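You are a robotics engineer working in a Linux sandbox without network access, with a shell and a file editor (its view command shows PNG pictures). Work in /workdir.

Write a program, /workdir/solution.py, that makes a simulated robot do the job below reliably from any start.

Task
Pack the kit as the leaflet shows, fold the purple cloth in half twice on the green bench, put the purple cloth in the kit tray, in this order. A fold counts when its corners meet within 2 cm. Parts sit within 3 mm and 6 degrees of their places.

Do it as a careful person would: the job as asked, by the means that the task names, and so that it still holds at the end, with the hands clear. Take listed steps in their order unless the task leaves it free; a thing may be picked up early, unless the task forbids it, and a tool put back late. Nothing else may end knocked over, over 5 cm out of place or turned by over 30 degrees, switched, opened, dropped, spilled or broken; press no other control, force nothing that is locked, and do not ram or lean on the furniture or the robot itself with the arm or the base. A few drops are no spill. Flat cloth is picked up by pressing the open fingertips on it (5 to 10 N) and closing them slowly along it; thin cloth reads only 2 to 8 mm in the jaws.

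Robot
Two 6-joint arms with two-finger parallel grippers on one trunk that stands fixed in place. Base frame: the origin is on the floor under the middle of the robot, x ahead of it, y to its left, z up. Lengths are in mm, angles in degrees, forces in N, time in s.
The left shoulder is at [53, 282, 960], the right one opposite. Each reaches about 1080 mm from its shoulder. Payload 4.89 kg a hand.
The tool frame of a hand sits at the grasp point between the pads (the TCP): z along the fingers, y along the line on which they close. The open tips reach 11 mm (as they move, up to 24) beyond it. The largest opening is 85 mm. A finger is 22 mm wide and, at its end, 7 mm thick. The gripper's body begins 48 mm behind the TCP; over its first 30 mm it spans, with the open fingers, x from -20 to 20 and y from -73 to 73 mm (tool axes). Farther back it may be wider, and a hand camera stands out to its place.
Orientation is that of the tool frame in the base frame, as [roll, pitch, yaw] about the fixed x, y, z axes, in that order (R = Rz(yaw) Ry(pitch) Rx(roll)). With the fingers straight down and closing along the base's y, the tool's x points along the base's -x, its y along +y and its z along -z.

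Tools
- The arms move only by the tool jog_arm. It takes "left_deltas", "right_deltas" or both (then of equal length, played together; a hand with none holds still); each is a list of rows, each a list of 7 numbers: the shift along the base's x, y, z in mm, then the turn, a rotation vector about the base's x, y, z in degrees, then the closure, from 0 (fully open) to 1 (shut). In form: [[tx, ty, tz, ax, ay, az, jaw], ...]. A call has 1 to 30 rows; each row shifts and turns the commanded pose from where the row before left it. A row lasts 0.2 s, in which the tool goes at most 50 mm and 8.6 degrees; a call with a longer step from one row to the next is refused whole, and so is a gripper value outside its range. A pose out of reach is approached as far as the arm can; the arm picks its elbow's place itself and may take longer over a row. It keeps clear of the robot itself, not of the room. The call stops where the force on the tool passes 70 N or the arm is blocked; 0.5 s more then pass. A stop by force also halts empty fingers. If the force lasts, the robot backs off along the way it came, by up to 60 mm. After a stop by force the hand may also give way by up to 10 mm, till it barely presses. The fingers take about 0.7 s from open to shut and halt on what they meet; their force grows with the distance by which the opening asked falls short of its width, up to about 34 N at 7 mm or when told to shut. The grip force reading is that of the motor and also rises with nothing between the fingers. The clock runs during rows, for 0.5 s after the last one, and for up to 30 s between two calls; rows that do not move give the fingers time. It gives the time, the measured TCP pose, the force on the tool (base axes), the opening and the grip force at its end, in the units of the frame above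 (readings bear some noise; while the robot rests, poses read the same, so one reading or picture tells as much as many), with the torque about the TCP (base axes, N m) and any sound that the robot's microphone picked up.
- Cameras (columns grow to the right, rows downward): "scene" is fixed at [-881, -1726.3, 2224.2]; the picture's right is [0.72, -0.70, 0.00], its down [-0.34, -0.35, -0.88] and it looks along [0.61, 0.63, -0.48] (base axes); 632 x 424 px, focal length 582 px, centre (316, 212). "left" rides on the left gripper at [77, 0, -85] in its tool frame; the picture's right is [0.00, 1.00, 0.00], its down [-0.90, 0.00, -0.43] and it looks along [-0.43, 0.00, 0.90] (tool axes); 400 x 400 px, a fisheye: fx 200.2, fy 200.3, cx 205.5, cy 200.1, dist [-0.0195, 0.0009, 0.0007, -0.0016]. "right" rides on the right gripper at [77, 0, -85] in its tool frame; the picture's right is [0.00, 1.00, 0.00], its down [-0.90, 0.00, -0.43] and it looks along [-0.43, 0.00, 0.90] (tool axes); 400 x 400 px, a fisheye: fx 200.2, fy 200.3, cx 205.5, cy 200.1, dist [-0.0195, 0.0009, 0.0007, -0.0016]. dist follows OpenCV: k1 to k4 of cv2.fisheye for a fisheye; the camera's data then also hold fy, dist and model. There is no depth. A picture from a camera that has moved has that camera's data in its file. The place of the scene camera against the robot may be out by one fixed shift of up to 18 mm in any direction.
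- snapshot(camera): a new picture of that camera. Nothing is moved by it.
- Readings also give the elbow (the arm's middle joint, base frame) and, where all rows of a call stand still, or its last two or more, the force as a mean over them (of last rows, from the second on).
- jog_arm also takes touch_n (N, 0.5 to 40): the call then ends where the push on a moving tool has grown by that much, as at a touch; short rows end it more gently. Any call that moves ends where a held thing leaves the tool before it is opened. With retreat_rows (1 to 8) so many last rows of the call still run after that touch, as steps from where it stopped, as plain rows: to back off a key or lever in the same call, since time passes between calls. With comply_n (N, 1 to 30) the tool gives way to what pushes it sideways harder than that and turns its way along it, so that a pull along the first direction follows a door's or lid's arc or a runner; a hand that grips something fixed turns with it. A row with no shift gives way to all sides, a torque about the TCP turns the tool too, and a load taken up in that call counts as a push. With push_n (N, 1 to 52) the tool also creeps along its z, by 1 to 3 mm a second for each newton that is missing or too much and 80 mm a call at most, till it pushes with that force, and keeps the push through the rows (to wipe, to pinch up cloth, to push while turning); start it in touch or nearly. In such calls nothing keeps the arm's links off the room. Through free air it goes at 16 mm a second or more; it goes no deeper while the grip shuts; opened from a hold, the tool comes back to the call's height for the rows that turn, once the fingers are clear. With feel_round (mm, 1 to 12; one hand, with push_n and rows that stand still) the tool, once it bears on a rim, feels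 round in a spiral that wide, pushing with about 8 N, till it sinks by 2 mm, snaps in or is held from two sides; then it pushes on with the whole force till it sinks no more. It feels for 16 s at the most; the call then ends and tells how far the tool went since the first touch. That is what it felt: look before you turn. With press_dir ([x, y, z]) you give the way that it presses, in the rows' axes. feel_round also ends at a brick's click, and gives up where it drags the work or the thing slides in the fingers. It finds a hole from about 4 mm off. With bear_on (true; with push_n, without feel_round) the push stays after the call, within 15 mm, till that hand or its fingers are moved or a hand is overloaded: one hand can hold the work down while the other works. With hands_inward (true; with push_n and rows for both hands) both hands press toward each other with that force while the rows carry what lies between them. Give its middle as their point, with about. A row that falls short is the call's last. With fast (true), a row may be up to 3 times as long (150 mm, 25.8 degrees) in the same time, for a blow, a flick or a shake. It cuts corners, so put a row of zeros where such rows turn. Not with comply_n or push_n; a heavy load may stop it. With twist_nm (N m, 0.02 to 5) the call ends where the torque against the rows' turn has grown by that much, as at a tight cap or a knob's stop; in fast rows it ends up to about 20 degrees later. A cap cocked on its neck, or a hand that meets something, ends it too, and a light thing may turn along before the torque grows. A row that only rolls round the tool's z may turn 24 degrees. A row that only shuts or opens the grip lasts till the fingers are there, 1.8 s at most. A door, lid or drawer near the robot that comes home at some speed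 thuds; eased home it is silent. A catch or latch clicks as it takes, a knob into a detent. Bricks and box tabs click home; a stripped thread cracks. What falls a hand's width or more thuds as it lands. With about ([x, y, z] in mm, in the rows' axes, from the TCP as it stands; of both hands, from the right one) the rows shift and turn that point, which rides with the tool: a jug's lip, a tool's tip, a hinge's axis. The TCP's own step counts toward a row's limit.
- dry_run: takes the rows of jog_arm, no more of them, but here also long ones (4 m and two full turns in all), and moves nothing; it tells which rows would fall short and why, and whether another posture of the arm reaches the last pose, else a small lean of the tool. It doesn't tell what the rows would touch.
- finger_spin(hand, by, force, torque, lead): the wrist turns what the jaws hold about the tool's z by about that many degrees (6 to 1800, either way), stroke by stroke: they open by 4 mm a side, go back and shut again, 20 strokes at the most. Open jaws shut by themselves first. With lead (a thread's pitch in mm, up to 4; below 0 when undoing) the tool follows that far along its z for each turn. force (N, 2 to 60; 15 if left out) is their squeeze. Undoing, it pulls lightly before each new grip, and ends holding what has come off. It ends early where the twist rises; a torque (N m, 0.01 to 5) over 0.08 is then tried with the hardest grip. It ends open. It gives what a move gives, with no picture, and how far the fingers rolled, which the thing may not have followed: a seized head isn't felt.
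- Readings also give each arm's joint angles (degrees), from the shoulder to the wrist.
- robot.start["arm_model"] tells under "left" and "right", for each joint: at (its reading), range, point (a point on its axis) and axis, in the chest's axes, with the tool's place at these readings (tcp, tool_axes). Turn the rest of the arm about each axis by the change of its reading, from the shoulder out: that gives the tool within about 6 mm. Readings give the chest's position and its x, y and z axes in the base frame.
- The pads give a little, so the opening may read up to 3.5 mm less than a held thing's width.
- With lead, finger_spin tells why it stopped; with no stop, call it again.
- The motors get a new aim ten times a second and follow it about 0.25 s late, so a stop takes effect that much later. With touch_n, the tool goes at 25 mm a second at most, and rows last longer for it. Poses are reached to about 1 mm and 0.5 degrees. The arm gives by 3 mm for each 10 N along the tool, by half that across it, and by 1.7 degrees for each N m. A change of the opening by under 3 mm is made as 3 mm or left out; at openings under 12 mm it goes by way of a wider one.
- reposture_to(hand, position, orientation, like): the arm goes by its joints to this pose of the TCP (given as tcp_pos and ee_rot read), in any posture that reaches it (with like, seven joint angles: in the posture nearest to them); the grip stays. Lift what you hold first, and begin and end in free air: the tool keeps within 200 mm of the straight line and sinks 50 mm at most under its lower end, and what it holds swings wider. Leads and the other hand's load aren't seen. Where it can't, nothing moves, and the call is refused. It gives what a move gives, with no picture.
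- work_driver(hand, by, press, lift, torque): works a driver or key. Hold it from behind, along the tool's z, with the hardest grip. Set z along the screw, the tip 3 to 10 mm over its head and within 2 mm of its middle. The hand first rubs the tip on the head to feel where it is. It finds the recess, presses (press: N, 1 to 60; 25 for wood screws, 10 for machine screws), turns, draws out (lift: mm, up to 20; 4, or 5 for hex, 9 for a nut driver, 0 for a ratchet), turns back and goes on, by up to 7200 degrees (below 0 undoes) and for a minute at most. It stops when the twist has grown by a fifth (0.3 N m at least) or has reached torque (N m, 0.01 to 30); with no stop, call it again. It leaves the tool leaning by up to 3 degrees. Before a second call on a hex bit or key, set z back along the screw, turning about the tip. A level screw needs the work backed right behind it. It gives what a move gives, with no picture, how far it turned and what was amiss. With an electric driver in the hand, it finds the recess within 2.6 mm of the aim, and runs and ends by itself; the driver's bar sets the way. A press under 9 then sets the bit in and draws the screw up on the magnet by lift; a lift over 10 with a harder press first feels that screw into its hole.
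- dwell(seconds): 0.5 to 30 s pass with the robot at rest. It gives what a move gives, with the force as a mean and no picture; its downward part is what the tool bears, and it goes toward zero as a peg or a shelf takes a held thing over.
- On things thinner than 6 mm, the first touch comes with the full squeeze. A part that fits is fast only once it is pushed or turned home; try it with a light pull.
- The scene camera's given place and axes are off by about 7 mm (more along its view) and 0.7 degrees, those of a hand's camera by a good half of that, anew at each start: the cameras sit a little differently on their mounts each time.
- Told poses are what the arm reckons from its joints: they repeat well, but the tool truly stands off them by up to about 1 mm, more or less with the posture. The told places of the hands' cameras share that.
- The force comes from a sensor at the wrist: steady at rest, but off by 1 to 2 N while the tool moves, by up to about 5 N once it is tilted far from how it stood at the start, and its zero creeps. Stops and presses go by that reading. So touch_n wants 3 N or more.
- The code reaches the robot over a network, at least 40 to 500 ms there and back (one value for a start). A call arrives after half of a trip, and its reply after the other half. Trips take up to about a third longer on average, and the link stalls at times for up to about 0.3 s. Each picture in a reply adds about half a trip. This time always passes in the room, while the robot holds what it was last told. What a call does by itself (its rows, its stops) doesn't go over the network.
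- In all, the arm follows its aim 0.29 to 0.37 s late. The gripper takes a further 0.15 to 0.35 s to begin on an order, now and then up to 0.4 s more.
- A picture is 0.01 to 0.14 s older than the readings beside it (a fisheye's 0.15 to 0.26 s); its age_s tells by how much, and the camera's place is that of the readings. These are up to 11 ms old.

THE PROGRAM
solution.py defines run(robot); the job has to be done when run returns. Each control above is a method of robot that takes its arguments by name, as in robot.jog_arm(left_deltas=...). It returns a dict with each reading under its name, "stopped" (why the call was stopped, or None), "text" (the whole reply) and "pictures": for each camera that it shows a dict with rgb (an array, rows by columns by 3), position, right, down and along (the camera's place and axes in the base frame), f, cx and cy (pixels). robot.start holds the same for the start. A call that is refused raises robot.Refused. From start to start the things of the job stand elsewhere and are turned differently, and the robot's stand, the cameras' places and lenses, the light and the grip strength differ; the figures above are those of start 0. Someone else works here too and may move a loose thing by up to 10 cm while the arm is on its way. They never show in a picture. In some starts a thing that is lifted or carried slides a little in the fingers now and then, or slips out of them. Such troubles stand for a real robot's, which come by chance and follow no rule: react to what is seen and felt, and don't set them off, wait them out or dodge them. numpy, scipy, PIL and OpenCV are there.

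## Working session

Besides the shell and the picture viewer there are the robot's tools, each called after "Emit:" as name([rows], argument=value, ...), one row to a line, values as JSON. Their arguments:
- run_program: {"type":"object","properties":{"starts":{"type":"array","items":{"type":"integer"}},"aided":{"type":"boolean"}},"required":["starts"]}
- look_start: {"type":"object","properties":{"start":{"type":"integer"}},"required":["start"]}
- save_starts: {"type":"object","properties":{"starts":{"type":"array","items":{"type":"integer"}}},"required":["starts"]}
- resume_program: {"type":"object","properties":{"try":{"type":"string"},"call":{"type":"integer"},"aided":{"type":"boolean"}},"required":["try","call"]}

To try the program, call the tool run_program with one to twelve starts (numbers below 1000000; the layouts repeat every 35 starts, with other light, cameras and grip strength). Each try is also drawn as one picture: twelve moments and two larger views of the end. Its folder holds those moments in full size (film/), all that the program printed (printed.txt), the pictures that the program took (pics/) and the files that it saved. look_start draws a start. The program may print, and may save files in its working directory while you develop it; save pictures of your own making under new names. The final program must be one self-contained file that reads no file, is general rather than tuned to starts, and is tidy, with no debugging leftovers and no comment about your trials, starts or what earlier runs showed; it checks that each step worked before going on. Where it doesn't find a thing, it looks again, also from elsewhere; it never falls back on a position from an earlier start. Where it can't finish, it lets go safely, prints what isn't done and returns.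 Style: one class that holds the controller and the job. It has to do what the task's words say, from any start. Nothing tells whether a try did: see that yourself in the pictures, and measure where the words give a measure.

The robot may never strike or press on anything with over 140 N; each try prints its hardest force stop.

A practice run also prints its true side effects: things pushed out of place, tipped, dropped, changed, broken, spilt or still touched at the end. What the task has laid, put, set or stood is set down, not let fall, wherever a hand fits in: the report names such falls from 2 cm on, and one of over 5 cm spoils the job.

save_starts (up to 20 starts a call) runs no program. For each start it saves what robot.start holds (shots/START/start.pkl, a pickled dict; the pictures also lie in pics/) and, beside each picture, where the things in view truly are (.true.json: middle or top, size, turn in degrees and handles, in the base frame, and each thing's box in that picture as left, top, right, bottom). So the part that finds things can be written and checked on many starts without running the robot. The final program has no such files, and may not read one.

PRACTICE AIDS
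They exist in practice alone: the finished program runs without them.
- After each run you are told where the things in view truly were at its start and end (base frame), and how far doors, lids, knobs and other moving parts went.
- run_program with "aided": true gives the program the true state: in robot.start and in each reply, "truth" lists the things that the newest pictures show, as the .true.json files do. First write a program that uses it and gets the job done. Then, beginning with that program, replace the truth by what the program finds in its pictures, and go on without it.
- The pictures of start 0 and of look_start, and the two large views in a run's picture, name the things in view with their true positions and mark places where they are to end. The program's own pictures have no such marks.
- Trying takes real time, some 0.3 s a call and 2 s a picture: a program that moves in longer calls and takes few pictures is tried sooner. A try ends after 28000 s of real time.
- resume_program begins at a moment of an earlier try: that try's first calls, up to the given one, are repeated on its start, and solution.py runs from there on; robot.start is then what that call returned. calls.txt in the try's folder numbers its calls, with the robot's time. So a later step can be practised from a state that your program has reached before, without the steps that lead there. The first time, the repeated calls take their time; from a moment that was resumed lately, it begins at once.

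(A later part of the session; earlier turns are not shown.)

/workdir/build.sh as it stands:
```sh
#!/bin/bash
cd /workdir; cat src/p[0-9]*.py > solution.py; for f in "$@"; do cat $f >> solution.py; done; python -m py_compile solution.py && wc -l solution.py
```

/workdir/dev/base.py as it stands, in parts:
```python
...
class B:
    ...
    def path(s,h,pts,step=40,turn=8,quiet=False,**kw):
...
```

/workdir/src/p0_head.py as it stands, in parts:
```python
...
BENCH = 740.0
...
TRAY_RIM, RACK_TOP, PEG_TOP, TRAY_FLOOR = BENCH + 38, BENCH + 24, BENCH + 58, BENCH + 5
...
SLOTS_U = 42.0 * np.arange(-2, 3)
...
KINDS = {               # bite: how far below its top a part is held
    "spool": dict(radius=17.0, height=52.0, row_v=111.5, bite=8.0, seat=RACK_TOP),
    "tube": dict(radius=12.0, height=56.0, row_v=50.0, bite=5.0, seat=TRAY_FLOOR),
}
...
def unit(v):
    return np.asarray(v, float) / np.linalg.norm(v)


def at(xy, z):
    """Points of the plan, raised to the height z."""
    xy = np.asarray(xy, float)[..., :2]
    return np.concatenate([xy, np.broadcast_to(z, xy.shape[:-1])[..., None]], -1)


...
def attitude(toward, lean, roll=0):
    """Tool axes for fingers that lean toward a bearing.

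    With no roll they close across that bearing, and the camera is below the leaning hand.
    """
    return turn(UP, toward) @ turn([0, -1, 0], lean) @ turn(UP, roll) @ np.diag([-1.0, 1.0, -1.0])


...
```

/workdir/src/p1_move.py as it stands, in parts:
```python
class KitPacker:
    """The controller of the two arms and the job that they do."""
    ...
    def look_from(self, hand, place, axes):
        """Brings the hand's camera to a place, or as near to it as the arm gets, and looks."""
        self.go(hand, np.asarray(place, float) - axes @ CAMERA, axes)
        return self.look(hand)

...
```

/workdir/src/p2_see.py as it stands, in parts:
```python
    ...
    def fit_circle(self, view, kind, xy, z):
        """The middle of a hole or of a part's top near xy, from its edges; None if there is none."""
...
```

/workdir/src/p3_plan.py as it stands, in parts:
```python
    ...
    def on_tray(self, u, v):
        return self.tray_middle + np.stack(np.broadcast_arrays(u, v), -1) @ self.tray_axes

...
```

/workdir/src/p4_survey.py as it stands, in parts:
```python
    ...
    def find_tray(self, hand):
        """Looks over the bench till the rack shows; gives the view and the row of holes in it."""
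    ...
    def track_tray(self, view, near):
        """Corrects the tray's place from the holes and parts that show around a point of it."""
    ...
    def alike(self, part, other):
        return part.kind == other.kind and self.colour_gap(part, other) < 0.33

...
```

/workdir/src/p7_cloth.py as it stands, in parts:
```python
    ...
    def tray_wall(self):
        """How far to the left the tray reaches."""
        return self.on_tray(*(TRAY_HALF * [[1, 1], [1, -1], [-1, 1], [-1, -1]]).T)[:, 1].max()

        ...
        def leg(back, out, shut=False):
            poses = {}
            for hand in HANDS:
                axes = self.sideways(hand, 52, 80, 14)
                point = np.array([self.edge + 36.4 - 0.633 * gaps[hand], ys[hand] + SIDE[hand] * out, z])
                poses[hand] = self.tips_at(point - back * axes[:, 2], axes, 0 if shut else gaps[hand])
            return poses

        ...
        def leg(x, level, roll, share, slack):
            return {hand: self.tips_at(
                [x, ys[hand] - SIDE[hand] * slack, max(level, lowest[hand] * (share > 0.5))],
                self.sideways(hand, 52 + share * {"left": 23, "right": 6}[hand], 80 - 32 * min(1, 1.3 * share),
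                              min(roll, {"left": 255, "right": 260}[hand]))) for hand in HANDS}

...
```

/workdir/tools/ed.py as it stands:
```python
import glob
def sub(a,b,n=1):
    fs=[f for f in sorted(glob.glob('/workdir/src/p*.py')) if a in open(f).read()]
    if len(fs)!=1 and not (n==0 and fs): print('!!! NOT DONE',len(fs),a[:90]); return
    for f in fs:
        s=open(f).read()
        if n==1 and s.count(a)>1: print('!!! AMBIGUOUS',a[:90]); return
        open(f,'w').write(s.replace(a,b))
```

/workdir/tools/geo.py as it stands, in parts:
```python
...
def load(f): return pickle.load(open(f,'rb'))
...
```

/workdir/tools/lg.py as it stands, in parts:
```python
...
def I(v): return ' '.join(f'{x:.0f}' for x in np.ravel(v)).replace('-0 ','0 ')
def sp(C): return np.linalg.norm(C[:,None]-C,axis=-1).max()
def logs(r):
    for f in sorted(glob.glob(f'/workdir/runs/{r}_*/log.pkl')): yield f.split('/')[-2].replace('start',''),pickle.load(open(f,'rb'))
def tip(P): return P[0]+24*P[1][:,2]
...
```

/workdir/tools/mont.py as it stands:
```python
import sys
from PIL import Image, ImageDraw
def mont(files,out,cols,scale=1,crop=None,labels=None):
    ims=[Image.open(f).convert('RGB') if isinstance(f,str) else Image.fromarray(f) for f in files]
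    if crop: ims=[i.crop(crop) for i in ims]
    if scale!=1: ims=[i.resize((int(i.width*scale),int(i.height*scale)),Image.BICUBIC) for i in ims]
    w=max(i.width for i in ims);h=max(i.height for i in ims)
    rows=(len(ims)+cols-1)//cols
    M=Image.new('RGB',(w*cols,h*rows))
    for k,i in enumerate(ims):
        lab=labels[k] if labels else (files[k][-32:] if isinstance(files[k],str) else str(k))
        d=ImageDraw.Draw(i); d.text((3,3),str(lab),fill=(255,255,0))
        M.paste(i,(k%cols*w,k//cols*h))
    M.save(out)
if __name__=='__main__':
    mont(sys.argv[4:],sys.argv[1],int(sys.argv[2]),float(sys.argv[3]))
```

```bash
cd /workdir; cat > tmp/e1.py <<'E'
from ed import sub
sub('''    return np.maximum(np.minimum(rgb[..., 0], rgb[..., 1]) - rgb[..., 2], 0)''','''    return np.minimum(rgb[..., 0], rgb[..., 1]) - rgb[..., 2]''')
sub('''        once, twice = [], []
        for place, toward in (((760, -190, 1060), 25), ((790, -290, 1010), 80), ((720, -90, 1010), 40),
                              ((870, -190, 1010), 35), ((660, -260, 1010), 25), ((780, -420, 1010), 60),
                              ((840, -300, 990), 25), ((840, -90, 990), 60), ((680, -150, 990), 90),
                              (at(self.tray_middle - [40, 0], 1010), 50), (at(self.tray_middle + [20, -60], 1010), 40)):
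            view''','''        def viewpoints():
            yield from SURVEY
            yield at(self.tray_middle - [40, 0], 1010), 50
            yield at(self.tray_middle + [20, -60], 1010), 40
            for glimpse in once[:]:     # what has shown only once is looked at from close above
                if not any(self.alike(glimpse, other) or np.linalg.norm(glimpse.xy - other.xy) < 20 for other in twice):
                    yield at(np.minimum(glimpse.xy, [890, 150]), 975), 50

        once, twice = [], []
        for place, toward in viewpoints():
            view''')
sub('''CLOTH = 262.0  ''','''SURVEY = (              # places for the right camera over the loose parts, each with the hand's bearing
    ((760, -190, 1060), 25), ((790, -290, 1010), 80), ((720, -90, 1010), 40), ((870, -190, 1010), 35),
    ((660, -260, 1010), 25), ((780, -420, 1010), 60), ((840, -300, 990), 25), ((840, -90, 990), 60),
    ((680, -150, 990), 90))

CLOTH = 262.0  ''')
sub('''LYING_MATCH = 0.15      # the least match that counts as a lying part

''','''LYING_MATCH = 0.15      # the least match that counts as a lying part
''')
sub('''        along = unit(row[-1] - row[0])
        across = np.array''','''        along = unit(row[-1] - row[0])
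        if self.tray_axes is not None:      # once seen, it may be pushed, but it is not turned round
            return -np.sign(along @ self.tray_axes[0])
        across = np.array''')
sub('''        if len(pairs) < 2:
            return False
''','''        beyond = self.on_tray(1.5 * SLOTS_U[[0, -1]], KINDS["tube"]["row_v"])      # holes here: pushed along the rack
        if len(pairs) < 2 or any(self.fit_circle(view, "hole", xy, RACK_TOP) is not None for xy in beyond):
            return False
''')
sub('''        self.find_tray("left")
        square, way''','''        view = self.look_from("left", at(self.tray_middle + [-10, 30], 1000), attitude(-10, 10))
        if not self.track_tray(view, self.tray_middle):
            self.find_tray("left")
        square, way''')
E
PYTHONPATH=tools python tmp/e1.py; ./build.sh
cat > tmp/w5.py <<'E'
import sys; sys.path[:0]=['/workdir/tools']
from lg import *
for r in ['056','057','058','060','061','062','064','065','066','067','068','069','070','072']:
    print(r,[f"{sp(L['f2']['C']):.0f}/{sp(L['f3']['C']):.0f}" for n,L in logs(r) if 'f3' in L and 'f2' in L])
E
python tmp/w5.py | tr -d "'"
```

```text
1498 solution.py
056 [17/18, 11/13, 12/20, 21/20, 14/22, 16/10, 12/17, 11/12, 17/18, 21/27, 21/27, 15/25]
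057 []
058 [11/14, 12/13, 9/15, 28/25, 10/20, 9/10, 12/12, 9/13, 10/11, 10/13, 11/15, 8/10]
060 [18/23, 10/14, 10/11, 11/13, 13/15, 10/13, 23/31, 9/11, 11/11, 17/15, 10/11]
061 [15/18, 9/10, 10/13, 9/10, 10/8, 9/10, 9/13]
062 []
064 []
065 []
066 []
067 [9/12, 9/12, 8/13, 13/12, 7/12, 13/19, 10/12, 8/13, 9/11, 8/11, 14/21, 7/9]
068 []
069 [8/14, 8/14, 6/17, 9/11, 9/10, 9/11, 12/13, 12/17, 11/10, 7/9]
070 []
072 [10/11, 9/17, 10/11, 8/15, 12/21, 7/9, 10/13, 13/16, 9/9, 9/10]
```

```bash
cd /workdir; cat > tmp/w6.py <<'E'
import sys; sys.path[:0]=['/workdir/tools']
from lg import *
np.set_printoptions(precision=1,suppress=True,linewidth=200)
A=[]
for r in ['061','067','069','072']:
    for n,L in logs(r):
        if 'f3' not in L or 'down' not in L: continue
        row=[]
        for k in ('f2','pinched','down','f3'):
            g=L[k]; C=g['C']; M=C-C.mean(0); D=C[:,:2].mean(0)-g['t']['centre'][:2]; D/=np.linalg.norm(D); T=np.array([-D[1],D[0]])
            row.append([M[:,:2]@D,M[:,:2]@T])
        A.append(row)
        g=L['down']; t=tip(g['L']); rel=(g['C'].mean(0)-t)@g['L'][1]
        print(n,*[f"{sp(L[k]['C']):.0f}" for k in ('f2','pinched','down','f3')],'| pin D',I(row[1][0]),'T',I(row[1][1]),'| down D',I(row[2][0]),'T',I(row[2][1]),'| f3 D',I(row[3][0]),'T',I(row[3][1]),'| rel',I(rel),'lean',I(np.degrees(np.arccos(-g['L'][1][2,2]))))
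A=np.array(A)
for i,k in enumerate(('f2','pinched','down','f3')): print(k,'D',A[:,i,0].mean(0),A[:,i,0].std(0),'T',A[:,i,1].mean(0),A[:,i,1].std(0))
d=A[:,3]-A[:,2]; print('release',d.mean(0),d.std(0))
d=A[:,1]-A[:,0]; print('offer',d.mean(0),d.std(0))
E
python tmp/w6.py
```

```text
061_10 15 18 17 18 | pin D 6 -1 -10 5 T 6 -5 -1 0 | down D 3 -1 -4 2 T 6 -4 -3 1 | f3 D 2 3 -9 5 T 11 -6 -4 -1 | rel -10 0 -25 lean 15
061_3 9 10 10 10 | pin D 1 2 -5 2 T 0 1 3 -4 | down D -1 2 0 -1 T 0 1 2 -3 | f3 D -3 4 -3 2 T 3 0 2 -5 | rel -6 0 -26 lean 15
061_39 10 15 15 13 | pin D 2 1 -6 3 T -2 3 6 -7 | down D 0 2 0 -2 T -1 2 4 -6 | f3 D -1 6 -5 1 T 4 0 4 -8 | rel -7 0 -29 lean 15
061_47 9 13 14 10 | pin D 5 0 -6 1 T -5 1 3 1 | down D -1 1 -1 1 T -3 0 2 1 | f3 D 1 4 -6 1 T 1 -2 2 -1 | rel 4 0 -22 lean 15
061_5 10 12 13 8 | pin D 2 1 -5 1 T -5 2 5 -3 | down D -2 2 1 -1 T -3 2 4 -2 | f3 D -1 5 -3 -1 T 2 0 2 -4 | rel -7 0 -28 lean 15
061_53 9 11 11 10 | pin D 2 1 -6 2 T -1 1 4 -3 | down D 0 2 -1 -1 T 0 0 3 -2 | f3 D -1 4 -5 2 T 5 -3 2 -3 | rel -4 0 -24 lean 15
061_71 9 9 9 13 | pin D 1 3 -5 1 T -2 -1 2 0 | down D -1 1 -1 1 T -1 -1 1 1 | f3 D -3 8 -2 -3 T -1 -3 2 2 | rel -5 0 -27 lean 15
067_1 9 10 10 12 | pin D 4 1 -5 0 T -2 -2 1 2 | down D 0 0 -1 1 T 0 -2 1 1 | f3 D 1 6 -3 -3 T 2 -5 1 2 | rel -5 0 -27 lean 15
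067_19 9 8 9 12 | pin D 3 1 -5 0 T 0 -3 1 2 | down D 0 0 -2 1 T 1 -3 0 3 | f3 D 1 6 -3 -4 T -1 -4 2 3 | rel -5 0 -27 lean 15
067_31 8 10 10 13 | pin D 4 1 -4 -1 T -1 -3 2 1 | down D 1 0 0 -0 T 1 -3 1 1 | f3 D 2 6 -4 -5 T 0 -4 1 2 | rel -3 0 -27 lean 15
067_55 13 15 14 12 | pin D 6 -2 -8 4 T 4 -2 3 -6 | down D 3 -1 -2 -1 T 4 -2 2 -4 | f3 D 3 2 -7 2 T 6 -3 1 -4 | rel -9 0 -23 lean 15
067_79 7 7 9 12 | pin D 2 2 -4 0 T 3 -2 0 0 | down D 1 0 -1 0 T 3 -3 -1 0 | f3 D -3 7 -2 -2 T 3 -3 0 -0 | rel -5 0 -25 lean 15
067_8 13 13 14 19 | pin D 5 5 -6 -4 T 6 -3 1 -4 | down D 4 1 -2 -3 T 7 -2 -1 -4 | f3 D 1 12 -6 -7 T 8 -5 -1 -2 | rel -7 -1 -17 lean 15
067_80 10 8 10 12 | pin D 1 2 -5 2 T 1 -1 1 -1 | down D 0 1 -1 -0 T 2 -1 1 -1 | f3 D -2 6 -4 -0 T 3 -3 2 -2 | rel -5 -1 -22 lean 15
067_81 8 9 10 13 | pin D 4 0 -5 1 T 0 -3 1 2 | down D 1 -1 -2 1 T 2 -3 0 2 | f3 D 2 5 -5 -2 T 5 -7 -2 4 | rel -6 0 -24 lean 15
067_82 9 14 12 11 | pin D 2 0 -6 4 T -3 2 5 -4 | down D 0 1 0 -1 T -1 1 3 -3 | f3 D 1 3 -6 3 T 2 0 3 -4 | rel 1 0 -19 lean 15
067_83 8 8 7 11 | pin D 1 1 -4 2 T 1 -1 3 -2 | down D 0 1 0 -1 T 1 -2 1 -1 | f3 D -3 5 -3 1 T 4 -2 1 -3 | rel -5 -1 -25 lean 15
067_84 14 15 16 21 | pin D 6 1 -7 0 T 4 -8 -4 8 | down D 2 1 -4 2 T 5 -8 -4 7 | f3 D 4 4 -7 -1 T 5 -10 -4 9 | rel -11 1 -27 lean 15
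067_85 7 8 8 9 | pin D 2 1 -5 2 T 0 -1 2 -1 | down D 0 1 -1 -0 T 1 -1 1 0 | f3 D -3 5 -3 1 T 3 -2 1 -2 | rel -5 0 -24 lean 15
069_1 8 12 13 14 | pin D 6 0 -5 -1 T -3 -1 1 3 | down D 0 1 -1 1 T 0 -2 0 2 | f3 D 3 5 -4 -4 T 1 -4 0 4 | rel -7 0 -26 lean 15
069_19 8 8 9 14 | pin D 3 1 -4 -0 T -1 -3 -1 4 | down D 0 0 -2 2 T 1 -3 -2 4 | f3 D 0 6 -2 -4 T 1 -5 -1 5 | rel -6 0 -29 lean 15
069_79 6 9 9 17 | pin D 5 1 -4 -2 T 0 -2 0 2 | down D 1 0 -1 -0 T 1 -2 0 1 | f3 D 2 6 -2 -7 T 3 -6 -2 4 | rel -4 0 -22 lean 15
069_8 9 10 11 11 | pin D 4 0 -6 1 T 1 -3 0 2 | down D 2 0 -2 0 T 2 -3 -2 2 | f3 D -1 5 -4 0 T 5 -4 -2 1 | rel -8 -1 -26 lean 15
069_80 9 10 10 10 | pin D 4 1 -6 1 T 0 -1 2 -2 | down D 1 1 -1 -1 T 1 -1 1 -1 | f3 D -1 5 -4 1 T 6 -2 0 -4 | rel -8 -1 -28 lean 15
069_81 9 12 13 11 | pin D 7 -1 -5 -1 T 0 -4 0 4 | down D 2 -1 -3 1 T 2 -4 -1 3 | f3 D 4 3 -5 -2 T 4 -6 -3 4 | rel -3 0 -18 lean 15
069_82 12 11 12 13 | pin D 6 -1 -4 -0 T 0 -5 -1 6 | down D 0 3 -3 0 T 3 -6 -2 5 | f3 D 2 6 -2 -5 T 1 -4 0 3 | rel -11 1 -28 lean 15
069_83 12 12 12 17 | pin D 5 0 -4 -1 T 1 -6 -1 6 | down D 2 -2 -2 2 T 3 -5 -2 5 | f3 D 2 6 -2 -6 T 1 -6 -2 7 | rel -8 -1 -27 lean 15
069_84 11 13 12 10 | pin D 5 0 -6 1 T -1 1 4 -3 | down D 1 1 0 -2 T 0 1 2 -3 | f3 D 4 2 -5 0 T 4 0 1 -4 | rel -2 0 -15 lean 15
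069_85 7 7 6 9 | pin D 2 1 -3 0 T -2 -1 2 1 | down D -1 1 0 -0 T -1 -1 1 1 | f3 D -1 6 -2 -2 T 2 -3 1 -0 | rel -1 0 -24 lean 15
072_88 10 10 11 11 | pin D 1 3 -4 1 T 0 0 4 -4 | down D -1 2 1 -1 T 0 0 3 -4 | f3 D -3 6 -4 1 T 4 -2 2 -4 | rel -7 0 -28 lean 15
072_91 9 9 10 17 | pin D -1 3 -3 1 T 2 -2 3 -4 | down D -1 2 0 -1 T 3 -2 2 -3 | f3 D -6 7 -3 2 T 8 -3 1 -5 | rel -3 0 -23 lean 15
072_92 10 11 11 11 | pin D 3 1 -7 3 T 0 0 3 -3 | down D 0 2 -1 -1 T 1 -1 2 -1 | f3 D -1 5 -5 1 T 5 -2 1 -4 | rel -2 0 -25 lean 15
072_93 8 8 9 15 | pin D 2 2 -4 0 T 1 -4 1 1 | down D 1 0 -1 1 T 2 -4 0 2 | f3 D -2 7 -1 -5 T 3 -6 1 2 | rel -4 -1 -26 lean 15
072_94 12 18 18 21 | pin D 0 2 -4 1 T 9 -4 3 -9 | down D 3 0 0 -3 T 8 -3 2 -7 | f3 D -4 6 -2 0 T 12 -6 3 -8 | rel 1 0 -18 lean 15
072_95 7 7 7 9 | pin D 3 2 -4 -1 T -1 0 2 -1 | down D 0 1 0 -0 T 1 -1 1 -1 | f3 D -1 5 -2 -2 T 2 -2 2 -2 | rel -4 0 -22 lean 15
072_96 10 15 13 13 | pin D 7 -1 -7 1 T 0 -5 3 2 | down D 1 -1 -1 1 T 1 -5 1 3 | f3 D 3 4 -5 -3 T 1 -7 2 4 | rel -8 -1 -28 lean 15
072_97 13 15 15 16 | pin D 6 1 -8 1 T 0 -2 3 -0 | down D 2 1 -2 -1 T 1 -2 1 0 | f3 D 4 7 -8 -3 T 4 -5 -1 2 | rel -5 0 -21 lean 15
072_98 9 12 11 9 | pin D 1 1 -5 2 T -1 1 5 -5 | down D -1 2 0 -1 T 0 1 3 -4 | f3 D -3 4 -3 2 T 3 0 3 -5 | rel 0 0 -25 lean 15
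072_99 9 13 14 10 | pin D 1 1 -6 3 T -1 2 4 -5 | down D 0 2 0 -1 T 0 1 3 -4 | f3 D -1 4 -5 3 T 5 -1 2 -5 | rel 1 0 -21 lean 15
f2 D [ 1.6  2.7 -4.5  0.2] [1.7 1.2 1.5 1.3] T [-0.1 -2.   1.8  0.3] [2.2 2.  2.  3. ]
pinched D [ 3.3  1.  -5.2  0.9] [2.  1.3 1.4 1.7] T [ 0.3 -1.6  1.9 -0.6] [2.6 2.3 2.  3.7]
down D [ 0.6  0.6 -1.1 -0.1] [1.3 1.  1.1 1.3] T [ 1.4 -1.9  0.7 -0.2] [2.3 2.1 1.9 3.1]
f3 D [-0.1  5.3 -4.1 -1.1] [2.5 1.8 1.9 2.9] T [ 3.5 -3.5  0.6 -0.6] [2.7 2.4 1.8 4.1]
release [[-0.8  4.6 -2.9 -1. ]
 [ 2.2 -1.6 -0.1 -0.4]] [[2.2 2.  1.8 3.4]
 [2.  1.2 1.1 1.6]]
offer [[ 1.7 -1.7 -0.7  0.8]
 [ 0.4  0.4  0.1 -0.9]] [[1.  0.6 0.6 0.9]
 [1.3 1.  0.8 1.5]]
```

```bash
cd /workdir; cat >> tmp/w6.py <<'E'
print('-----')
P=np.transpose(A,(0,1,3,2))  # run, stage, corner, (D,T)
def spr(P): return np.linalg.norm(P[...,:,None,:]-P[...,None,:,:],axis=-1).max((-1,-2))
def DT(dx,dy): return np.array([dx+dy,-dx+dy])/2**.5
for f in (-4,-2,0,2,4):
  for dx in (-2,0,2,4):
    print('f1',f,'dx',dx,end=': ')
    for dy in (-4,-2,0,2):
        Q=P.copy(); Q[:,:,[0,3]]+=DT(dx,dy); Q[:,:,[0,1]]+=DT(0,f)
        s=spr(Q); m=s[:,3]; print(f'dy{dy} f2 {s[:,0].mean():.1f} f3 {m.mean():.1f} q {np.mean(m**6)**(1/6):.1f} max {m.max():.0f}',end=' | ')
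    print()
E
python tmp/w6.py | sed -n '/-----/,$p'
```

```text
-----
f1 -4 dx -2: dy-4 f2 9.9 f3 14.0 q 16.1 max 23 | dy-2 f2 9.7 f3 13.7 q 16.2 max 23 | dy0 f2 9.9 f3 13.7 q 16.4 max 24 | dy2 f2 10.4 f3 14.0 q 16.9 max 25 | 
f1 -4 dx 0: dy-4 f2 10.2 f3 12.7 q 14.7 max 21 | dy-2 f2 9.8 f3 12.4 q 14.7 max 21 | dy0 f2 9.8 f3 12.4 q 15.0 max 22 | dy2 f2 10.2 f3 12.8 q 15.5 max 24 | 
f1 -4 dx 2: dy-4 f2 11.0 f3 12.1 q 13.7 max 19 | dy-2 f2 10.5 f3 11.8 q 13.6 max 19 | dy0 f2 10.4 f3 11.9 q 13.9 max 21 | dy2 f2 10.7 f3 12.2 q 14.5 max 22 | 
f1 -4 dx 4: dy-4 f2 12.2 f3 12.3 q 13.7 max 19 | dy-2 f2 11.7 f3 12.1 q 13.7 max 19 | dy0 f2 11.5 f3 12.2 q 13.9 max 19 | dy2 f2 11.8 f3 12.5 q 14.3 max 21 | 
f1 -2 dx -2: dy-4 f2 9.5 f3 14.1 q 16.2 max 23 | dy-2 f2 9.2 f3 13.7 q 16.1 max 23 | dy0 f2 9.4 f3 13.7 q 16.2 max 23 | dy2 f2 9.8 f3 13.9 q 16.6 max 24 | 
f1 -2 dx 0: dy-4 f2 9.5 f3 12.8 q 14.8 max 21 | dy-2 f2 9.3 f3 12.4 q 14.6 max 21 | dy0 f2 9.4 f3 12.4 q 14.8 max 21 | dy2 f2 9.7 f3 12.6 q 15.2 max 22 | 
f1 -2 dx 2: dy-4 f2 10.4 f3 12.2 q 13.9 max 20 | dy-2 f2 10.0 f3 11.8 q 13.7 max 20 | dy0 f2 10.0 f3 11.8 q 13.8 max 20 | dy2 f2 10.4 f3 12.1 q 14.2 max 21 | 
f1 -2 dx 4: dy-4 f2 11.6 f3 12.3 q 13.9 max 20 | dy-2 f2 11.3 f3 12.1 q 13.8 max 20 | dy0 f2 11.3 f3 12.2 q 13.9 max 20 | dy2 f2 11.7 f3 12.4 q 14.2 max 20 | 
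f1 0 dx -2: dy-4 f2 9.5 f3 14.4 q 16.5 max 23 | dy-2 f2 9.3 f3 13.9 q 16.2 max 23 | dy0 f2 9.4 f3 13.8 q 16.2 max 23 | dy2 f2 9.8 f3 14.0 q 16.5 max 24 | 
f1 0 dx 0: dy-4 f2 9.5 f3 13.2 q 15.2 max 22 | dy-2 f2 9.4 f3 12.7 q 14.8 max 21 | dy0 f2 9.5 f3 12.6 q 14.8 max 21 | dy2 f2 9.9 f3 12.8 q 15.2 max 22 | 
f1 0 dx 2: dy-4 f2 10.2 f3 12.5 q 14.4 max 21 | dy-2 f2 10.0 f3 12.2 q 14.1 max 21 | dy0 f2 10.2 f3 12.2 q 14.2 max 21 | dy2 f2 10.7 f3 12.4 q 14.5 max 21 | 
f1 0 dx 4: dy-4 f2 11.4 f3 12.6 q 14.3 max 21 | dy-2 f2 11.3 f3 12.4 q 14.1 max 21 | dy0 f2 11.5 f3 12.4 q 14.2 max 21 | dy2 f2 12.1 f3 12.7 q 14.6 max 21 | 
f1 2 dx -2: dy-4 f2 10.3 f3 15.0 q 17.0 max 25 | dy-2 f2 9.9 f3 14.5 q 16.6 max 23 | dy0 f2 10.0 f3 14.3 q 16.5 max 23 | dy2 f2 10.4 f3 14.4 q 16.7 max 24 | 
f1 2 dx 0: dy-4 f2 10.0 f3 13.9 q 15.9 max 23 | dy-2 f2 9.8 f3 13.4 q 15.5 max 22 | dy0 f2 10.1 f3 13.2 q 15.4 max 22 | dy2 f2 10.6 f3 13.3 q 15.6 max 22 | 
f1 2 dx 2: dy-4 f2 10.5 f3 13.3 q 15.2 max 22 | dy-2 f2 10.5 f3 12.9 q 14.8 max 22 | dy0 f2 10.8 f3 12.8 q 14.8 max 22 | dy2 f2 11.5 f3 13.1 q 15.3 max 22 | 
f1 2 dx 4: dy-4 f2 11.5 f3 13.3 q 15.0 max 22 | dy-2 f2 11.6 f3 13.0 q 14.8 max 22 | dy0 f2 12.1 f3 13.0 q 15.0 max 22 | dy2 f2 12.9 f3 13.4 q 15.5 max 22 | 
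f1 4 dx -2: dy-4 f2 11.5 f3 16.0 q 17.9 max 26 | dy-2 f2 11.0 f3 15.3 q 17.3 max 25 | dy0 f2 11.1 f3 15.0 q 17.1 max 23 | dy2 f2 11.6 f3 15.0 q 17.2 max 24 | 
f1 4 dx 0: dy-4 f2 11.2 f3 15.1 q 17.0 max 25 | dy-2 f2 10.9 f3 14.5 q 16.4 max 23 | dy0 f2 11.2 f3 14.2 q 16.2 max 23 | dy2 f2 11.9 f3 14.3 q 16.6 max 24 | 
f1 4 dx 2: dy-4 f2 11.4 f3 14.5 q 16.3 max 24 | dy-2 f2 11.3 f3 14.0 q 15.8 max 23 | dy0 f2 11.8 f3 13.9 q 15.9 max 23 | dy2 f2 12.7 f3 14.2 q 16.5 max 24 | 
f1 4 dx 4: dy-4 f2 12.2 f3 14.4 q 16.0 max 23 | dy-2 f2 12.4 f3 14.0 q 15.7 max 23 | dy0 f2 13.0 f3 14.0 q 16.0 max 23 | dy2 f2 13.9 f3 14.4 q 16.7 max 24 | 
```

```bash
cd /workdir; cat > tmp/e2.py <<'E'
from ed import sub
sub('shift = far[1] - 32.5 - ys["left"]','shift = far[1] - 33.5 - ys["left"]')
sub('''leg(far[0] - 28, BENCH + 32, 270, 1, 4.8),
                  leg(far[0] - 20, BENCH + 14, 270, 1, 2), step=10)''','''leg(far[0] - 26, BENCH + 32, 270, 1, 4.8),
                  leg(far[0] - 18, BENCH + 14, 270, 1, 2), step=10)''')
E
PYTHONPATH=tools python tmp/e2.py; ./build.sh; grep -l -E 'AGAIN|thud' runs/*/printed.txt | while read f; do echo $f $(grep -o -E '(AGAIN [0-9]+ (#[0-9]+ righting [^]]*\] )*\[[^]]*\]|heard thud|Not done.*)' $f | tr '\n' ';' | cut -c1-200); done; head -5 runs/063_start73/calls.txt; ls runs/063_start73
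```

```text
1498 solution.py
runs/024_start19/printed.txt AGAIN 43 [ 836. -153.];
runs/051_start13/printed.txt AGAIN 18 [ 658. -189.];
runs/051_start19/printed.txt Not done: packing the kit, folding the cloth, putting the cloth in the tray (a tube is lost).;
runs/051_start2/printed.txt AGAIN 27 [ 753. -215.];Not done: folding the cloth, putting the cloth in the tray (the cloth does not hang over the bench's edge as it should).;
runs/062_start2/printed.txt heard thud;heard thud;
runs/062_start38/printed.txt heard thud;heard thud;heard thud;
runs/062_start55/printed.txt heard thud;heard thud;heard thud;heard thud;
runs/062_start8/printed.txt heard thud;
runs/064_start2/printed.txt
runs/064_start38/printed.txt
runs/064_start55/printed.txt AGAIN 14 [751. -92.];
runs/065_start2/printed.txt AGAIN 70 [716. -94.];AGAIN 81 [715. -94.];AGAIN 92 [715. -94.];AGAIN 103 [716. -94.];AGAIN 114 [725. -81.];AGAIN 119 [716. -94.];AGAIN 131 [752. -52.];AGAIN 136 [751. -53.];AGAIN 141 [751. -53.];AGAIN
runs/065_start38/printed.txt AGAIN 50 [799. -93.];AGAIN 58 [801. -93.];AGAIN 66 [799. -93.];AGAIN 74 [800. -94.];AGAIN 82 [801. -72.];AGAIN 92 [800. -94.];heard thud;AGAIN 158 [828. 59.];AGAIN 178 [822. 21.];
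runs/065_start55/printed.txt AGAIN 16 [ 710. -316.];AGAIN 26 [891. 87.];heard thud;heard thud;AGAIN 113 [ 819. -192.];AGAIN 123 [ 818. -192.];AGAIN 133 [ 819. -192.];AGAIN 143 [ 818. -192.];AGAIN 153 [ 819. -192.];AGAIN 163 [ 81
runs/066_start1/printed.txt AGAIN 40 [903. 9.];heard thud;heard thud;heard thud;
runs/066_start19/printed.txt AGAIN 20 [677. -83.];AGAIN 42 [799. 165.];AGAIN 90 [797. 80.];heard thud;
runs/066_start31/printed.txt AGAIN 27 [ 836. -171.];heard thud;AGAIN 74 [827. 4.];heard thud;heard thud;heard thud;
runs/066_start8/printed.txt AGAIN 22 [ 799. -105.];AGAIN 32 [776. -87.];heard thud;
runs/067_start1/printed.txt AGAIN 56 [ 941. -190.];
runs/067_start79/printed.txt AGAIN 26 [ 759. -217.];
runs/067_start81/printed.txt heard thud;AGAIN 33 [ 793. -156.];
runs/067_start83/printed.txt AGAIN 19 [ 652. -154.];
runs/072_start86/printed.txt heard thud;AGAIN 26 [ 705. -145.];Not done: putting the cloth in the tray (the kit tray is not to be seen).;
1 3.0 s jog_arm
2 4.1 s dwell
3 4.2 s snapshot
4 6.8 s jog_arm
5 7.9 s dwell
calls.txt
film
film.png
pics
printed.txt
solution.py
```

```bash
cd /workdir; cat > tmp/w7.py <<'E'
import sys,glob,pickle; sys.path[:0]=['/workdir','/workdir/tools']
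import numpy as np, solution as S, json
print(open(glob.glob('/workdir/shots/0/**/*scene*.true.json',recursive=True)[0]).read()[:600])
for d in sorted(glob.glob('/workdir/runs/0[2-7]*')):
    fs=sorted(glob.glob(d+'/v*.pkl'))
    if not fs: continue
    T={}
    for f in fs[:40:2]:
        for t in pickle.load(open(f,'rb')).get('truth') or []:
            if t['name'] in('kit tray','class kit leaflet') and 'centre' in t: T.setdefault(t['name'],[]).append((f.split('/')[-1][1:-4],np.array(t['centre'][:2]),t.get('turn') or t.get('yaw')))
    for n,v in T.items():
        j=[i for i in range(1,len(v)) if np.linalg.norm(v[i][1]-v[i-1][1])>8]
        for i in j: print(d[14:],n,v[i-1][1],v[i-1][2],'->',v[i][1]-v[i-1][1],v[i][2],v[i][0])
E
python tmp/w7.py
```

```text
{"time_s": 0.0, "things": [{"name": "kit tray", "centre": [782.0, 114.0, 769.0], "size": [224.0, 290.0, 58.0], "yaw": -85.0, "tilt": 0, "foot_top_z": [740.0, 798.0], "box": [259, 212, 332, 256]}, {"name": "short black spool", "centre": [793.0, -98.0, 766.0], "size": [34.0, 34.0, 52.0], "yaw": 95.0, "tilt": 0, "foot_top_z": [740.0, 792.0], "box": [324, 242, 331, 255]}, {"name": "short red spool", "centre": [838.0, -203.0, 766.0], "size": [34.0, 34.0, 52.0], "yaw": -81.0, "tilt": 0, "foot_top_z": [740.0, 792.0], "box": [346, 247, 354, 260]}, {"name": "short teal spool", "centre": [898.0, -148.0,
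024_start19 kit tray [794. 153.] -89.0 -> [-69. -20.] -89.0 003_right_calibrate
027_start14 kit tray [772.  44.] -100.0 -> [-30.  -3.] -101.0 003_left_f1
038_start14 kit tray [772.  44.] -100.0 -> [-28.  11.] -100.0 003_left_f1
045_start21 kit tray [772.  56.] -94.0 -> [ 21. -21.] -95.0 003_left_f1
049_start14 kit tray [772.  44.] -100.0 -> [20. 67.] -100.0 021_left_f3
049_start21 kit tray [772.  56.] -94.0 -> [-31.   3.] -94.0 003_left_f1
051_start31 kit tray [815.  64.] 85.0 -> [10. 47.] 85.0 007_right_find_tray
052_start2 kit tray [779. 111.] -90.0 -> [-7. 12.] -90.0 019_left_pat
065_start55 kit tray [825.  70.] -91.0 -> [-49. -30.] -91.0 007_right_find_tray
067_start1 kit tray [843. 102.] -89.0 -> [-60.   5.] -90.0 007_right_find_tray
067_start81 kit tray [838.  61.] -87.0 -> [-56. -14.] -87.0 007_right_find_tray
072_start86 kit tray [771.  57.] -93.0 -> [-46.   8.] -93.0 007_right_calibrate
072_start92 kit tray [789.  42.] -92.0 -> [-62.   9.] -92.0 007_right_find_tray
```

```bash
cd /workdir; sed -i 's/fs\[:40:2\]/fs/; s/if t\[.name.\] in(.kit tray.,.class kit leaflet.) and .centre. in t/if t["name"] in("kit tray","class kit leaflet") and "centre" in t and len(fs)>45/; s/>8\]/>3]/' tmp/w7.py; python tmp/w7.py | tail -n +2; ls runs/*/v060*.pkl | wc -l; awk 'length>120{print FILENAME": "FNR": "length}' src/p*.py
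```

```text
024_start19 kit tray [794. 153.] -89.0 -> [-69. -20.] -89.0 002_right_calibrate
051_start31 kit tray [815.  64.] 85.0 -> [10. 47.] 85.0 006_right_calibrate
051_start31 kit tray [825. 111.] 84.0 -> [-5. -4.] 86.0 059_left_see_cloth
051_start31 kit tray [820. 107.] 86.0 -> [-3. -3.] 87.0 060_left_see_cloth
058_start66 kit tray [815.  66.] 84.0 -> [4. 1.] 85.0 073_left_probe
058_start66 kit tray [819.  67.] 85.0 -> [  4. -25.] 85.0 074_left_see_cloth
065_start2 kit tray [778. 113.] -90.0 -> [-4.  2.] -90.0 045_right_stand_up
065_start55 kit tray [825.  70.] -91.0 -> [-49. -30.] -91.0 006_right_calibrate
065_start55 kit tray [776.  41.] -91.0 -> [2. 4.] -90.0 026_right_is_seated
066_start8 class kit leaflet [1044. -106.] -89.0 -> [ 14. -24.] -90.0 064_right_look_down_at
066_start8 class kit leaflet [1058. -130.] -90.0 -> [-4.  0.] -90.0 065_right_take
067_start1 kit tray [843. 102.] -89.0 -> [-60.   5.] -90.0 006_right_calibrate
067_start31 kit tray [819.  66.] 83.0 -> [4. 1.] 83.0 066_left_probe
067_start31 kit tray [823.  67.] 83.0 -> [  2. -25.] 83.0 067_left_see_cloth
067_start81 kit tray [838.  61.] -87.0 -> [-56. -14.] -87.0 006_right_calibrate
072_start86 kit tray [771.  57.] -93.0 -> [-46.   8.] -93.0 007_right_calibrate
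072_start88 kit tray [831.  72.] -92.0 -> [ 3. -1.] -92.0 058_right_is_seated
072_start92 kit tray [789.  42.] -92.0 -> [-62.   9.] -92.0 006_right_calibrate
072_start98 kit tray [817.  45.] -88.0 -> [ 3. -1.] -89.0 058_right_is_seated
49
src/p7_cloth.py: 222: 123
```

```bash
cd /workdir; ls -d runs/06[7-9]* runs/070* | tr '\n' ' '; ls runs/067_start31 | grep -E 'v0(5[5-9]|6|7)' | tr '\n' ' '; diff keep/src_067/p7_cloth.py src/p7_cloth.py; cat runs/067_start31/printed.txt
```

```text
runs/067_start1 runs/067_start19 runs/067_start31 runs/067_start55 runs/067_start79 runs/067_start8 runs/067_start80 runs/067_start81 runs/067_start82 runs/067_start83 runs/067_start84 runs/067_start85 runs/068_start115 runs/068_start119 runs/068_start150 runs/068_start154 runs/068_start19 runs/068_start54 runs/068_start80 runs/068_start84 runs/068_start89 runs/069_start1 runs/069_start19 runs/069_start31 runs/069_start55 runs/069_start79 runs/069_start8 runs/069_start80 runs/069_start81 runs/069_start82 runs/069_start83 runs/069_start84 runs/069_start85 runs/070_start10 runs/070_start101 runs/070_start14 runs/070_start20 runs/070_start31 runs/070_start45 runs/070_start49 runs/070_start55 runs/070_start66 runs/070_start80 runs/070_start84 runs/070_start90 v055_left_see_cloth.pkl v056_left_see_cloth.pkl v057_left_see_cloth.pkl v058_left_halves_match.pkl v059_right_halves_match.pkl v060_left_see_cloth.pkl v061_left_see_cloth.pkl v062_left_hang_over_edge.pkl v063_left_see_flap.pkl v064_left_probe.pkl v065_left_fold_twice.pkl v066_left_probe.pkl v067_left_see_cloth.pkl v068_left_find_tray.pkl v069_left_see_cloth.pkl v070_left_see_cloth.pkl v071_left_probe.pkl v072_left_probe.pkl v073_left_stow_cloth.pkl 36a37,40
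>     def expect_cloth(self, *hands):
>         if not self.has_cloth(*hands):
>             raise Failure("the cloth has slipped from the fingers")
> 
69c73
<         for yaw, nearer, aside, lean in product((0, -10, -20), (0, 22), range(0, 72, 8), range(10, 50, 2)):
---
>         for yaw, nearer, aside, lean in product((0, -10, -20), (0, 22), range(0, 72, 8), range(22, 50, 2)):
128c132
<         for _ in range(3):
---
>         for inset in (4.5, 7.5, 3.0, 6.0):
132,133c136,138
<             spots = {"left": (corners[[0, 3]].mean(0) - 10 * left, attitude(yaw - 90, 8)),
<                      "right": (corners[[1, 2]].mean(0) + 14 * left + 1.5 * ahead, attitude(yaw + 90, lean, 180))}
---
>             left_end, right_end = self.middle_line(corners)
>             spots = {"left": (left_end - 19.5 * left, attitude(yaw - 90, 8)),
>                      "right": (right_end + inset * left + 1.5 * ahead, attitude(yaw + 90, lean, 180))}
140c145
<                 if self.halves_match(corners):
---
>                 if self.halves_match(corners) and self.has_cloth(*HANDS):
148a154
>         self.expect_cloth(*HANDS)
156c162
<         if np.abs(self.sides_of(strip) - CLOTH * np.array([0.5, 1, 0.5, 1])).max() > 45:
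---
>         if np.abs(self.sides_of(strip) - CLOTH * np.array([0.5, 1, 0.5, 1])).max() > 25:
257c263
<         shift = far[1] - 31 - ys["left"]
---
>         shift = far[1] - 33.5 - ys["left"]
259,260c265,266
<         self.play(leg(crease + 65, BENCH + 65, 215, 0.8, 9.6), leg(far[0] - 28, BENCH + 32, 270, 1, 4.8),
<                   leg(far[0] - 20, BENCH + 14, 270, 1, 2), step=10)
---
>         self.play(leg(crease + 65, BENCH + 65, 215, 0.8, 9.6), leg(far[0] - 26, BENCH + 32, 270, 1, 4.8),
>                   leg(far[0] - 18, BENCH + 14, 270, 1, 2), step=10)
272c278
<         if np.abs(self.sides_of(square) - CLOTH / 2).max() > 28:
---
>         if np.abs(self.sides_of(square) - CLOTH / 2).max() > 34:
343,344c349
<         if not self.has_cloth("left"):
<             raise Failure("the cloth has slipped from the fingers")
---
>         self.expect_cloth("left")
355c360,362
<         self.find_tray("left")
---
>         view = self.look_from("left", at(self.tray_middle + [-10, 30], 1000), attitude(-10, 10))
>         if not self.track_tray(view, self.tray_middle):
>             self.find_tray("left")
s4s3 #84 down [0, 0, 32] [ 0.9 -2.3] s2s1s0 #158 down [0, 0, 30] [ 1.3 -0.2] t4 #184 down [0, -1, 17] [ 0.3 -0.9] t3 #211 down [0, 0, 20] [-0.7  0.7] t2t1 #263 down [1, 0, 18] None t0f2 8 #428 REACH f3 13 The kit is packed, and the folded cloth lies in the tray.
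```

```bash
cd /workdir; cat > tmp/w8.py <<'E'
import sys,glob,pickle; sys.path[:0]=['/workdir','/workdir/tools']
import numpy as np, solution as S
from lg import *
from mont import mont
np.set_printoptions(precision=1,suppress=True,linewidth=200)
for d in ('067_start31','058_start66','069_start31','051_start31'):
    try: L=pickle.load(open(f'/workdir/runs/{d}/log.pkl','rb'))
    except Exception: continue
    k=S.KitPacker.__new__(S.KitPacker)
    for tag in ('took','up','laid','open','pin','f2'):
        if tag in L:
            g=L[tag]; k.tray_middle,k.tray_axes=g['tray']; print(d,tag,g['call'],'E',round(g['E']),'wall',k.tray_wall().round(),'R tip',tip(g['R']),'z',g['R'][1][:,2].round(2),'L tip',tip(g['L']))
    for f in sorted(glob.glob(f'/workdir/runs/{d}/v*.pkl'))[-11:]:
        p=pickle.load(open(f,'rb')); print('  ',f.split('/')[-1],p['call'],[(t['centre'],t['yaw']) for t in p['truth'] if t['name']=='kit tray' and 'centre' in t], p['read']['right_contact_force'])
ims=[pickle.load(open(f,'rb'))['rgb'] for f in sorted(glob.glob('/workdir/runs/067_start31/v*.pkl'))[-10:-5]]
mont(ims,'/workdir/tmp/a.png',5,0.9)
E
python tmp/w8.py
```

```text
067_start31 took 374 E 643 wall 195.0 R tip [638.1 290.8 687.4] z [ 0.6  0.8 -0.2] L tip [648.9 370.2 688.2]
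067_start31 up 377 E 643 wall 195.0 R tip [712.9 301.7 837.6] z [ 0.5  0.7 -0.5] L tip [711.8 358.6 838. ]
067_start31 laid 380 E 643 wall 195.0 R tip [816.2 294.9 772.1] z [ 0.4  0.6 -0.7] L tip [816.6 369.  753.2]
067_start31 open 382 E 643 wall 195.0 R tip [825.9 248.1 821.1] z [ 0.4  0.6 -0.7] L tip [817.2 368.8 752.7]
067_start31 pin 384 E 643 wall 195.0 R tip [795.8 320.5 749. ] z [ 0.3  0.5 -0.8] L tip [817.3 368.8 752.7]
067_start31 f2 392 E 643 wall 195.0 R tip [603.7 -42.1 928.4] z [ 0.2  0.3 -0.9] L tip [831.6 335.2 821.9]
   v063_left_see_flap.pkl 366 [([819.0, 66.0, 769.0], 83.0)] [0.3, 0.6, 0.5]
   v064_left_probe.pkl 374 [([819.0, 66.0, 769.0], 83.0)] [-0.1, 0.8, 1.7]
   v065_left_fold_twice.pkl 377 [([819.0, 66.0, 769.0], 83.0)] [0.3, 1.2, 1.2]
   v066_left_probe.pkl 380 [([823.0, 67.0, 769.0], 83.0)] [0.0, 1.5, 0.8]
   v067_left_see_cloth.pkl 392 [([825.0, 42.0, 769.0], 83.0)] [0.6, 0.5, 0.3]
   v068_left_find_tray.pkl 395 [([825.0, 42.0, 769.0], 83.0)] [0.4, 0.6, 0.6]
   v069_left_see_cloth.pkl 404 [([825.0, 42.0, 769.0], 83.0)] [0.4, 0.3, 0.4]
   v070_left_see_cloth.pkl 414 [([825.0, 42.0, 769.0], 83.0)] [0.5, 0.2, 0.3]
   v071_left_probe.pkl 419 [([825.0, 42.0, 769.0], 83.0)] [0.8, 0.8, 0.5]
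   v072_left_probe.pkl 425 [([825.0, 42.0, 769.0], 83.0)] [0.4, 1.0, 0.7]
   v073_left_stow_cloth.pkl 430 [([825.0, 42.0, 769.0], 83.0)] [0.8, 0.9, 0.4]
058_start66 took 413 E 642 wall 192.0 R tip [637.  290.1 686.8] z [ 0.6  0.8 -0.2] L tip [648.6 369.9 687.6]
058_start66 up 416 E 642 wall 192.0 R tip [711.1 301.6 837.7] z [ 0.5  0.7 -0.5] L tip [709.7 358.6 838.4]
058_start66 laid 419 E 642 wall 192.0 R tip [814.  293.2 774.4] z [ 0.4  0.6 -0.7] L tip [813.3 366.5 754.1]
058_start66 open 420 E 642 wall 192.0 R tip [814.  292.6 773.1] z [ 0.4  0.6 -0.7] L tip [813.  366.4 754.2]
058_start66 f2 426 E 642 wall 192.0 R tip [603.6 -43.3 927.7] z [ 0.2  0.3 -0.9] L tip [829.9 334.1 820.4]
   v070_left_see_flap.pkl 405 [([815.0, 66.0, 769.0], 84.0)] [-1.2, -0.6, 0.0]
   v071_left_probe.pkl 413 [([815.0, 66.0, 769.0], 84.0)] [-2.6, -5.5, -1.5]
   v072_left_fold_twice.pkl 416 [([815.0, 66.0, 769.0], 84.0)] [-2.3, -3.8, -1.6]
   v073_left_probe.pkl 419 [([819.0, 67.0, 769.0], 85.0)] [-2.3, -3.2, -1.0]
   v074_left_see_cloth.pkl 426 [([823.0, 42.0, 769.0], 85.0)] [-0.9, -0.5, -0.4]
   v075_left_find_tray.pkl 429 [([823.0, 42.0, 769.0], 85.0)] [-1.3, -0.6, -0.4]
   v076_left_see_cloth.pkl 438 [([823.0, 42.0, 769.0], 85.0)] [-1.2, -0.6, -0.4]
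   v077_left_see_cloth.pkl 448 [([823.0, 42.0, 769.0], 85.0)] [-1.4, -0.5, -0.6]
   v078_left_probe.pkl 453 [([823.0, 42.0, 769.0], 85.0)] [-1.9, -0.4, -0.6]
   v079_left_probe.pkl 459 [([823.0, 42.0, 769.0], 85.0)] [-1.1, -0.2, -0.3]
   v080_left_stow_cloth.pkl 464 [([823.0, 42.0, 769.0], 85.0)] [-1.1, -0.7, -1.0]
   v011_right_halves_match.pkl 54 [([815.0, 64.0, 769.0], 85.0)] [0.0, 0.5, 0.3]
   v012_left_see_cloth.pkl 63 [([815.0, 64.0, 769.0], 85.0)] [0.2, 0.5, 0.4]
   v013_left_see_cloth.pkl 72 [([815.0, 64.0, 769.0], 85.0)] [0.6, 0.8, 0.1]
   v014_left_see_cloth.pkl 82 [([815.0, 64.0, 769.0], 85.0)] [0.7, 0.9, 0.4]
   v015_left_halves_match.pkl 90 [([815.0, 64.0, 769.0], 85.0)] [0.1, 0.7, 0.2]
   v016_right_halves_match.pkl 92 [([815.0, 64.0, 769.0], 85.0)] [0.2, 0.6, 0.1]
   v017_left_see_cloth.pkl 101 [([815.0, 64.0, 769.0], 85.0)] [0.7, 0.7, 0.1]
   v018_left_see_cloth.pkl 110 [([815.0, 64.0, 769.0], 85.0)] [0.8, 0.9, 0.3]
   v019_left_see_cloth.pkl 120 [([815.0, 64.0, 769.0], 85.0)] [0.4, 0.9, 0.2]
   v020_left_halves_match.pkl 128 [([815.0, 64.0, 769.0], 85.0)] [0.0, 1.0, 0.5]
   v021_right_halves_match.pkl 130 [([815.0, 64.0, 769.0], 85.0)] [0.2, 0.7, 0.5]
```

View /workdir/tmp/a.png

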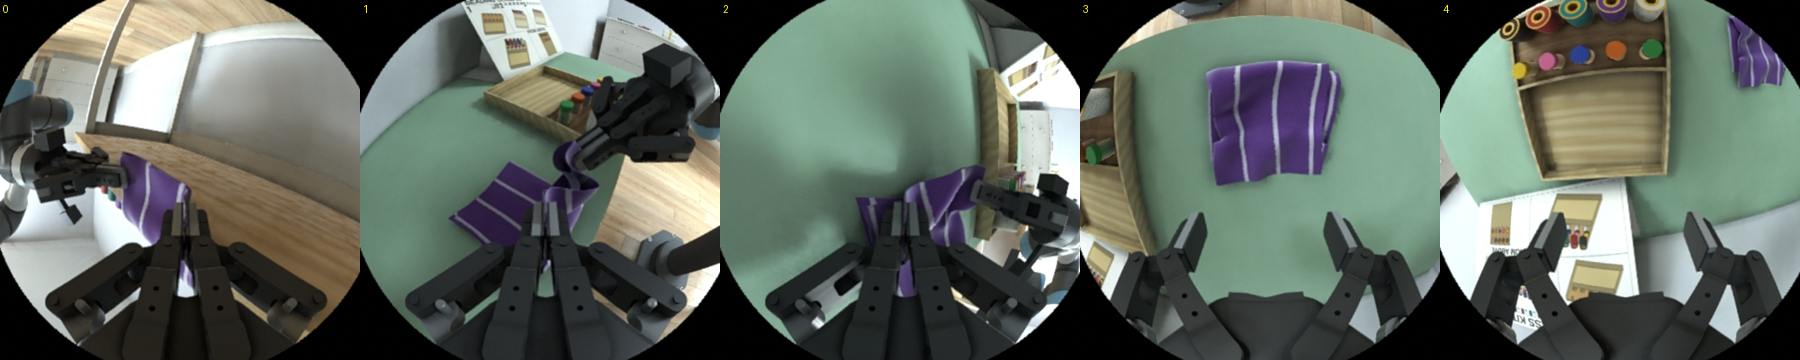

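```bash
cd /workdir; cat > tmp/w9.py <<'E'
import sys,glob,pickle; sys.path[:0]=['/workdir','/workdir/tools']
import numpy as np, solution as S
from scipy.spatial.transform import Rotation as R
np.set_printoptions(precision=1,suppress=True,linewidth=200)
st=pickle.load(open('/workdir/shots/0/start.pkl','rb')); M=st['arm_model']['right']
def fk(q):
    T=np.eye(4); out=[]
    J=M['joints'] if 'joints' in M else M
    for j,a in zip(J,q):
        p=np.array(j['point'],float); ax=np.array(j['axis'],float)
        out.append((T[:3,:3]@p+T[:3,3]+[0,0,960],T[:3,:3]@ax))
        Rm=R.from_rotvec(ax*np.radians(a-j['at'])).as_matrix(); A=np.eye(4); A[:3,:3]=Rm; A[:3,3]=p-Rm@p; T=T@A
    return out
if __name__=='__main__':
  print(M)
  for f in sorted(glob.glob('/workdir/runs/067_start31/v06[456]*.pkl')):
    p=pickle.load(open(f,'rb')); q=p['read']['right_joint angles']; print(f[-20:],q,p['read']['right_elbow'],p['read']['right_tcp_pos'])
    for pt,ax in fk(q): print('   ',pt,ax.round(2))
  print([(t['name'],t['centre']) for t in p['truth'] if 'centre' in t])
E
python tmp/w9.py; ls runs/067_start31/film
```

```text
{'at': [3.45, 14.47, 0.0, 93.13, 107.62, 90.05, 3.42], 'range': [[-170.0, 170.0], [-95.0, 112.0], [0.0, 0.0], [2.0, 164.0], [-66.0, 273.0], [-170.0, 170.0], [-175.0, 175.0]], 'point': [[60.0, -420.0, 0.0], [51.7, -282.3, 0.0], [51.7, -282.3, 0.0], [165.6, -406.6, 411.5], [538.6, -384.2, 292.9], [531.0, -257.4, 292.9], [630.8, -251.5, 193.0]], 'axis': [[0.0, 0.0, 1.0], [-0.0601, 0.9982, 0.0], [0.0, 0.0, 0.0], [-0.0601, 0.9982, 0.0], [0.0601, -0.9982, 0.0], [-0.9982, -0.0601, -0.0002], [0.0003, -0.0008, -1.0]], 'slides': [False, False, False, False, False, False, False], 'tcp': [630.8, -251.6, 50.9], 'tool_axes': [[-1.0, -0.0005, -0.0003], [-0.0005, 1.0, -0.0008], [0.0003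, -0.0008, -1.0]]}
/v064_left_probe.pkl [38.6, 88.3, 0.0, 61.4, 229.5, 76.7, -168.6] [387.9, -150.0, 973.1] [623.6, 272.1, 691.5]
00_0s.png
01_26s.png
02_65s.png
03_94s.png
04_132s.png
05_169s.png
06_248s.png
07_315s.png
08_391s.png
09_485s.png
10_669s.png
11_742s.pngTraceback (most recent call last):
  File "/workdir/tmp/w9.py", line 18, in <module>
    for pt,ax in fk(q): print('   ',pt,ax.round(2))
                 ~~^^^
  File "/workdir/tmp/w9.py", line 10, in fk
    p=np.array(j['point'],float); ax=np.array(j['axis'],float)
               ~^^^^^^^^^
TypeError: string indices must be integers, not 'str'
```

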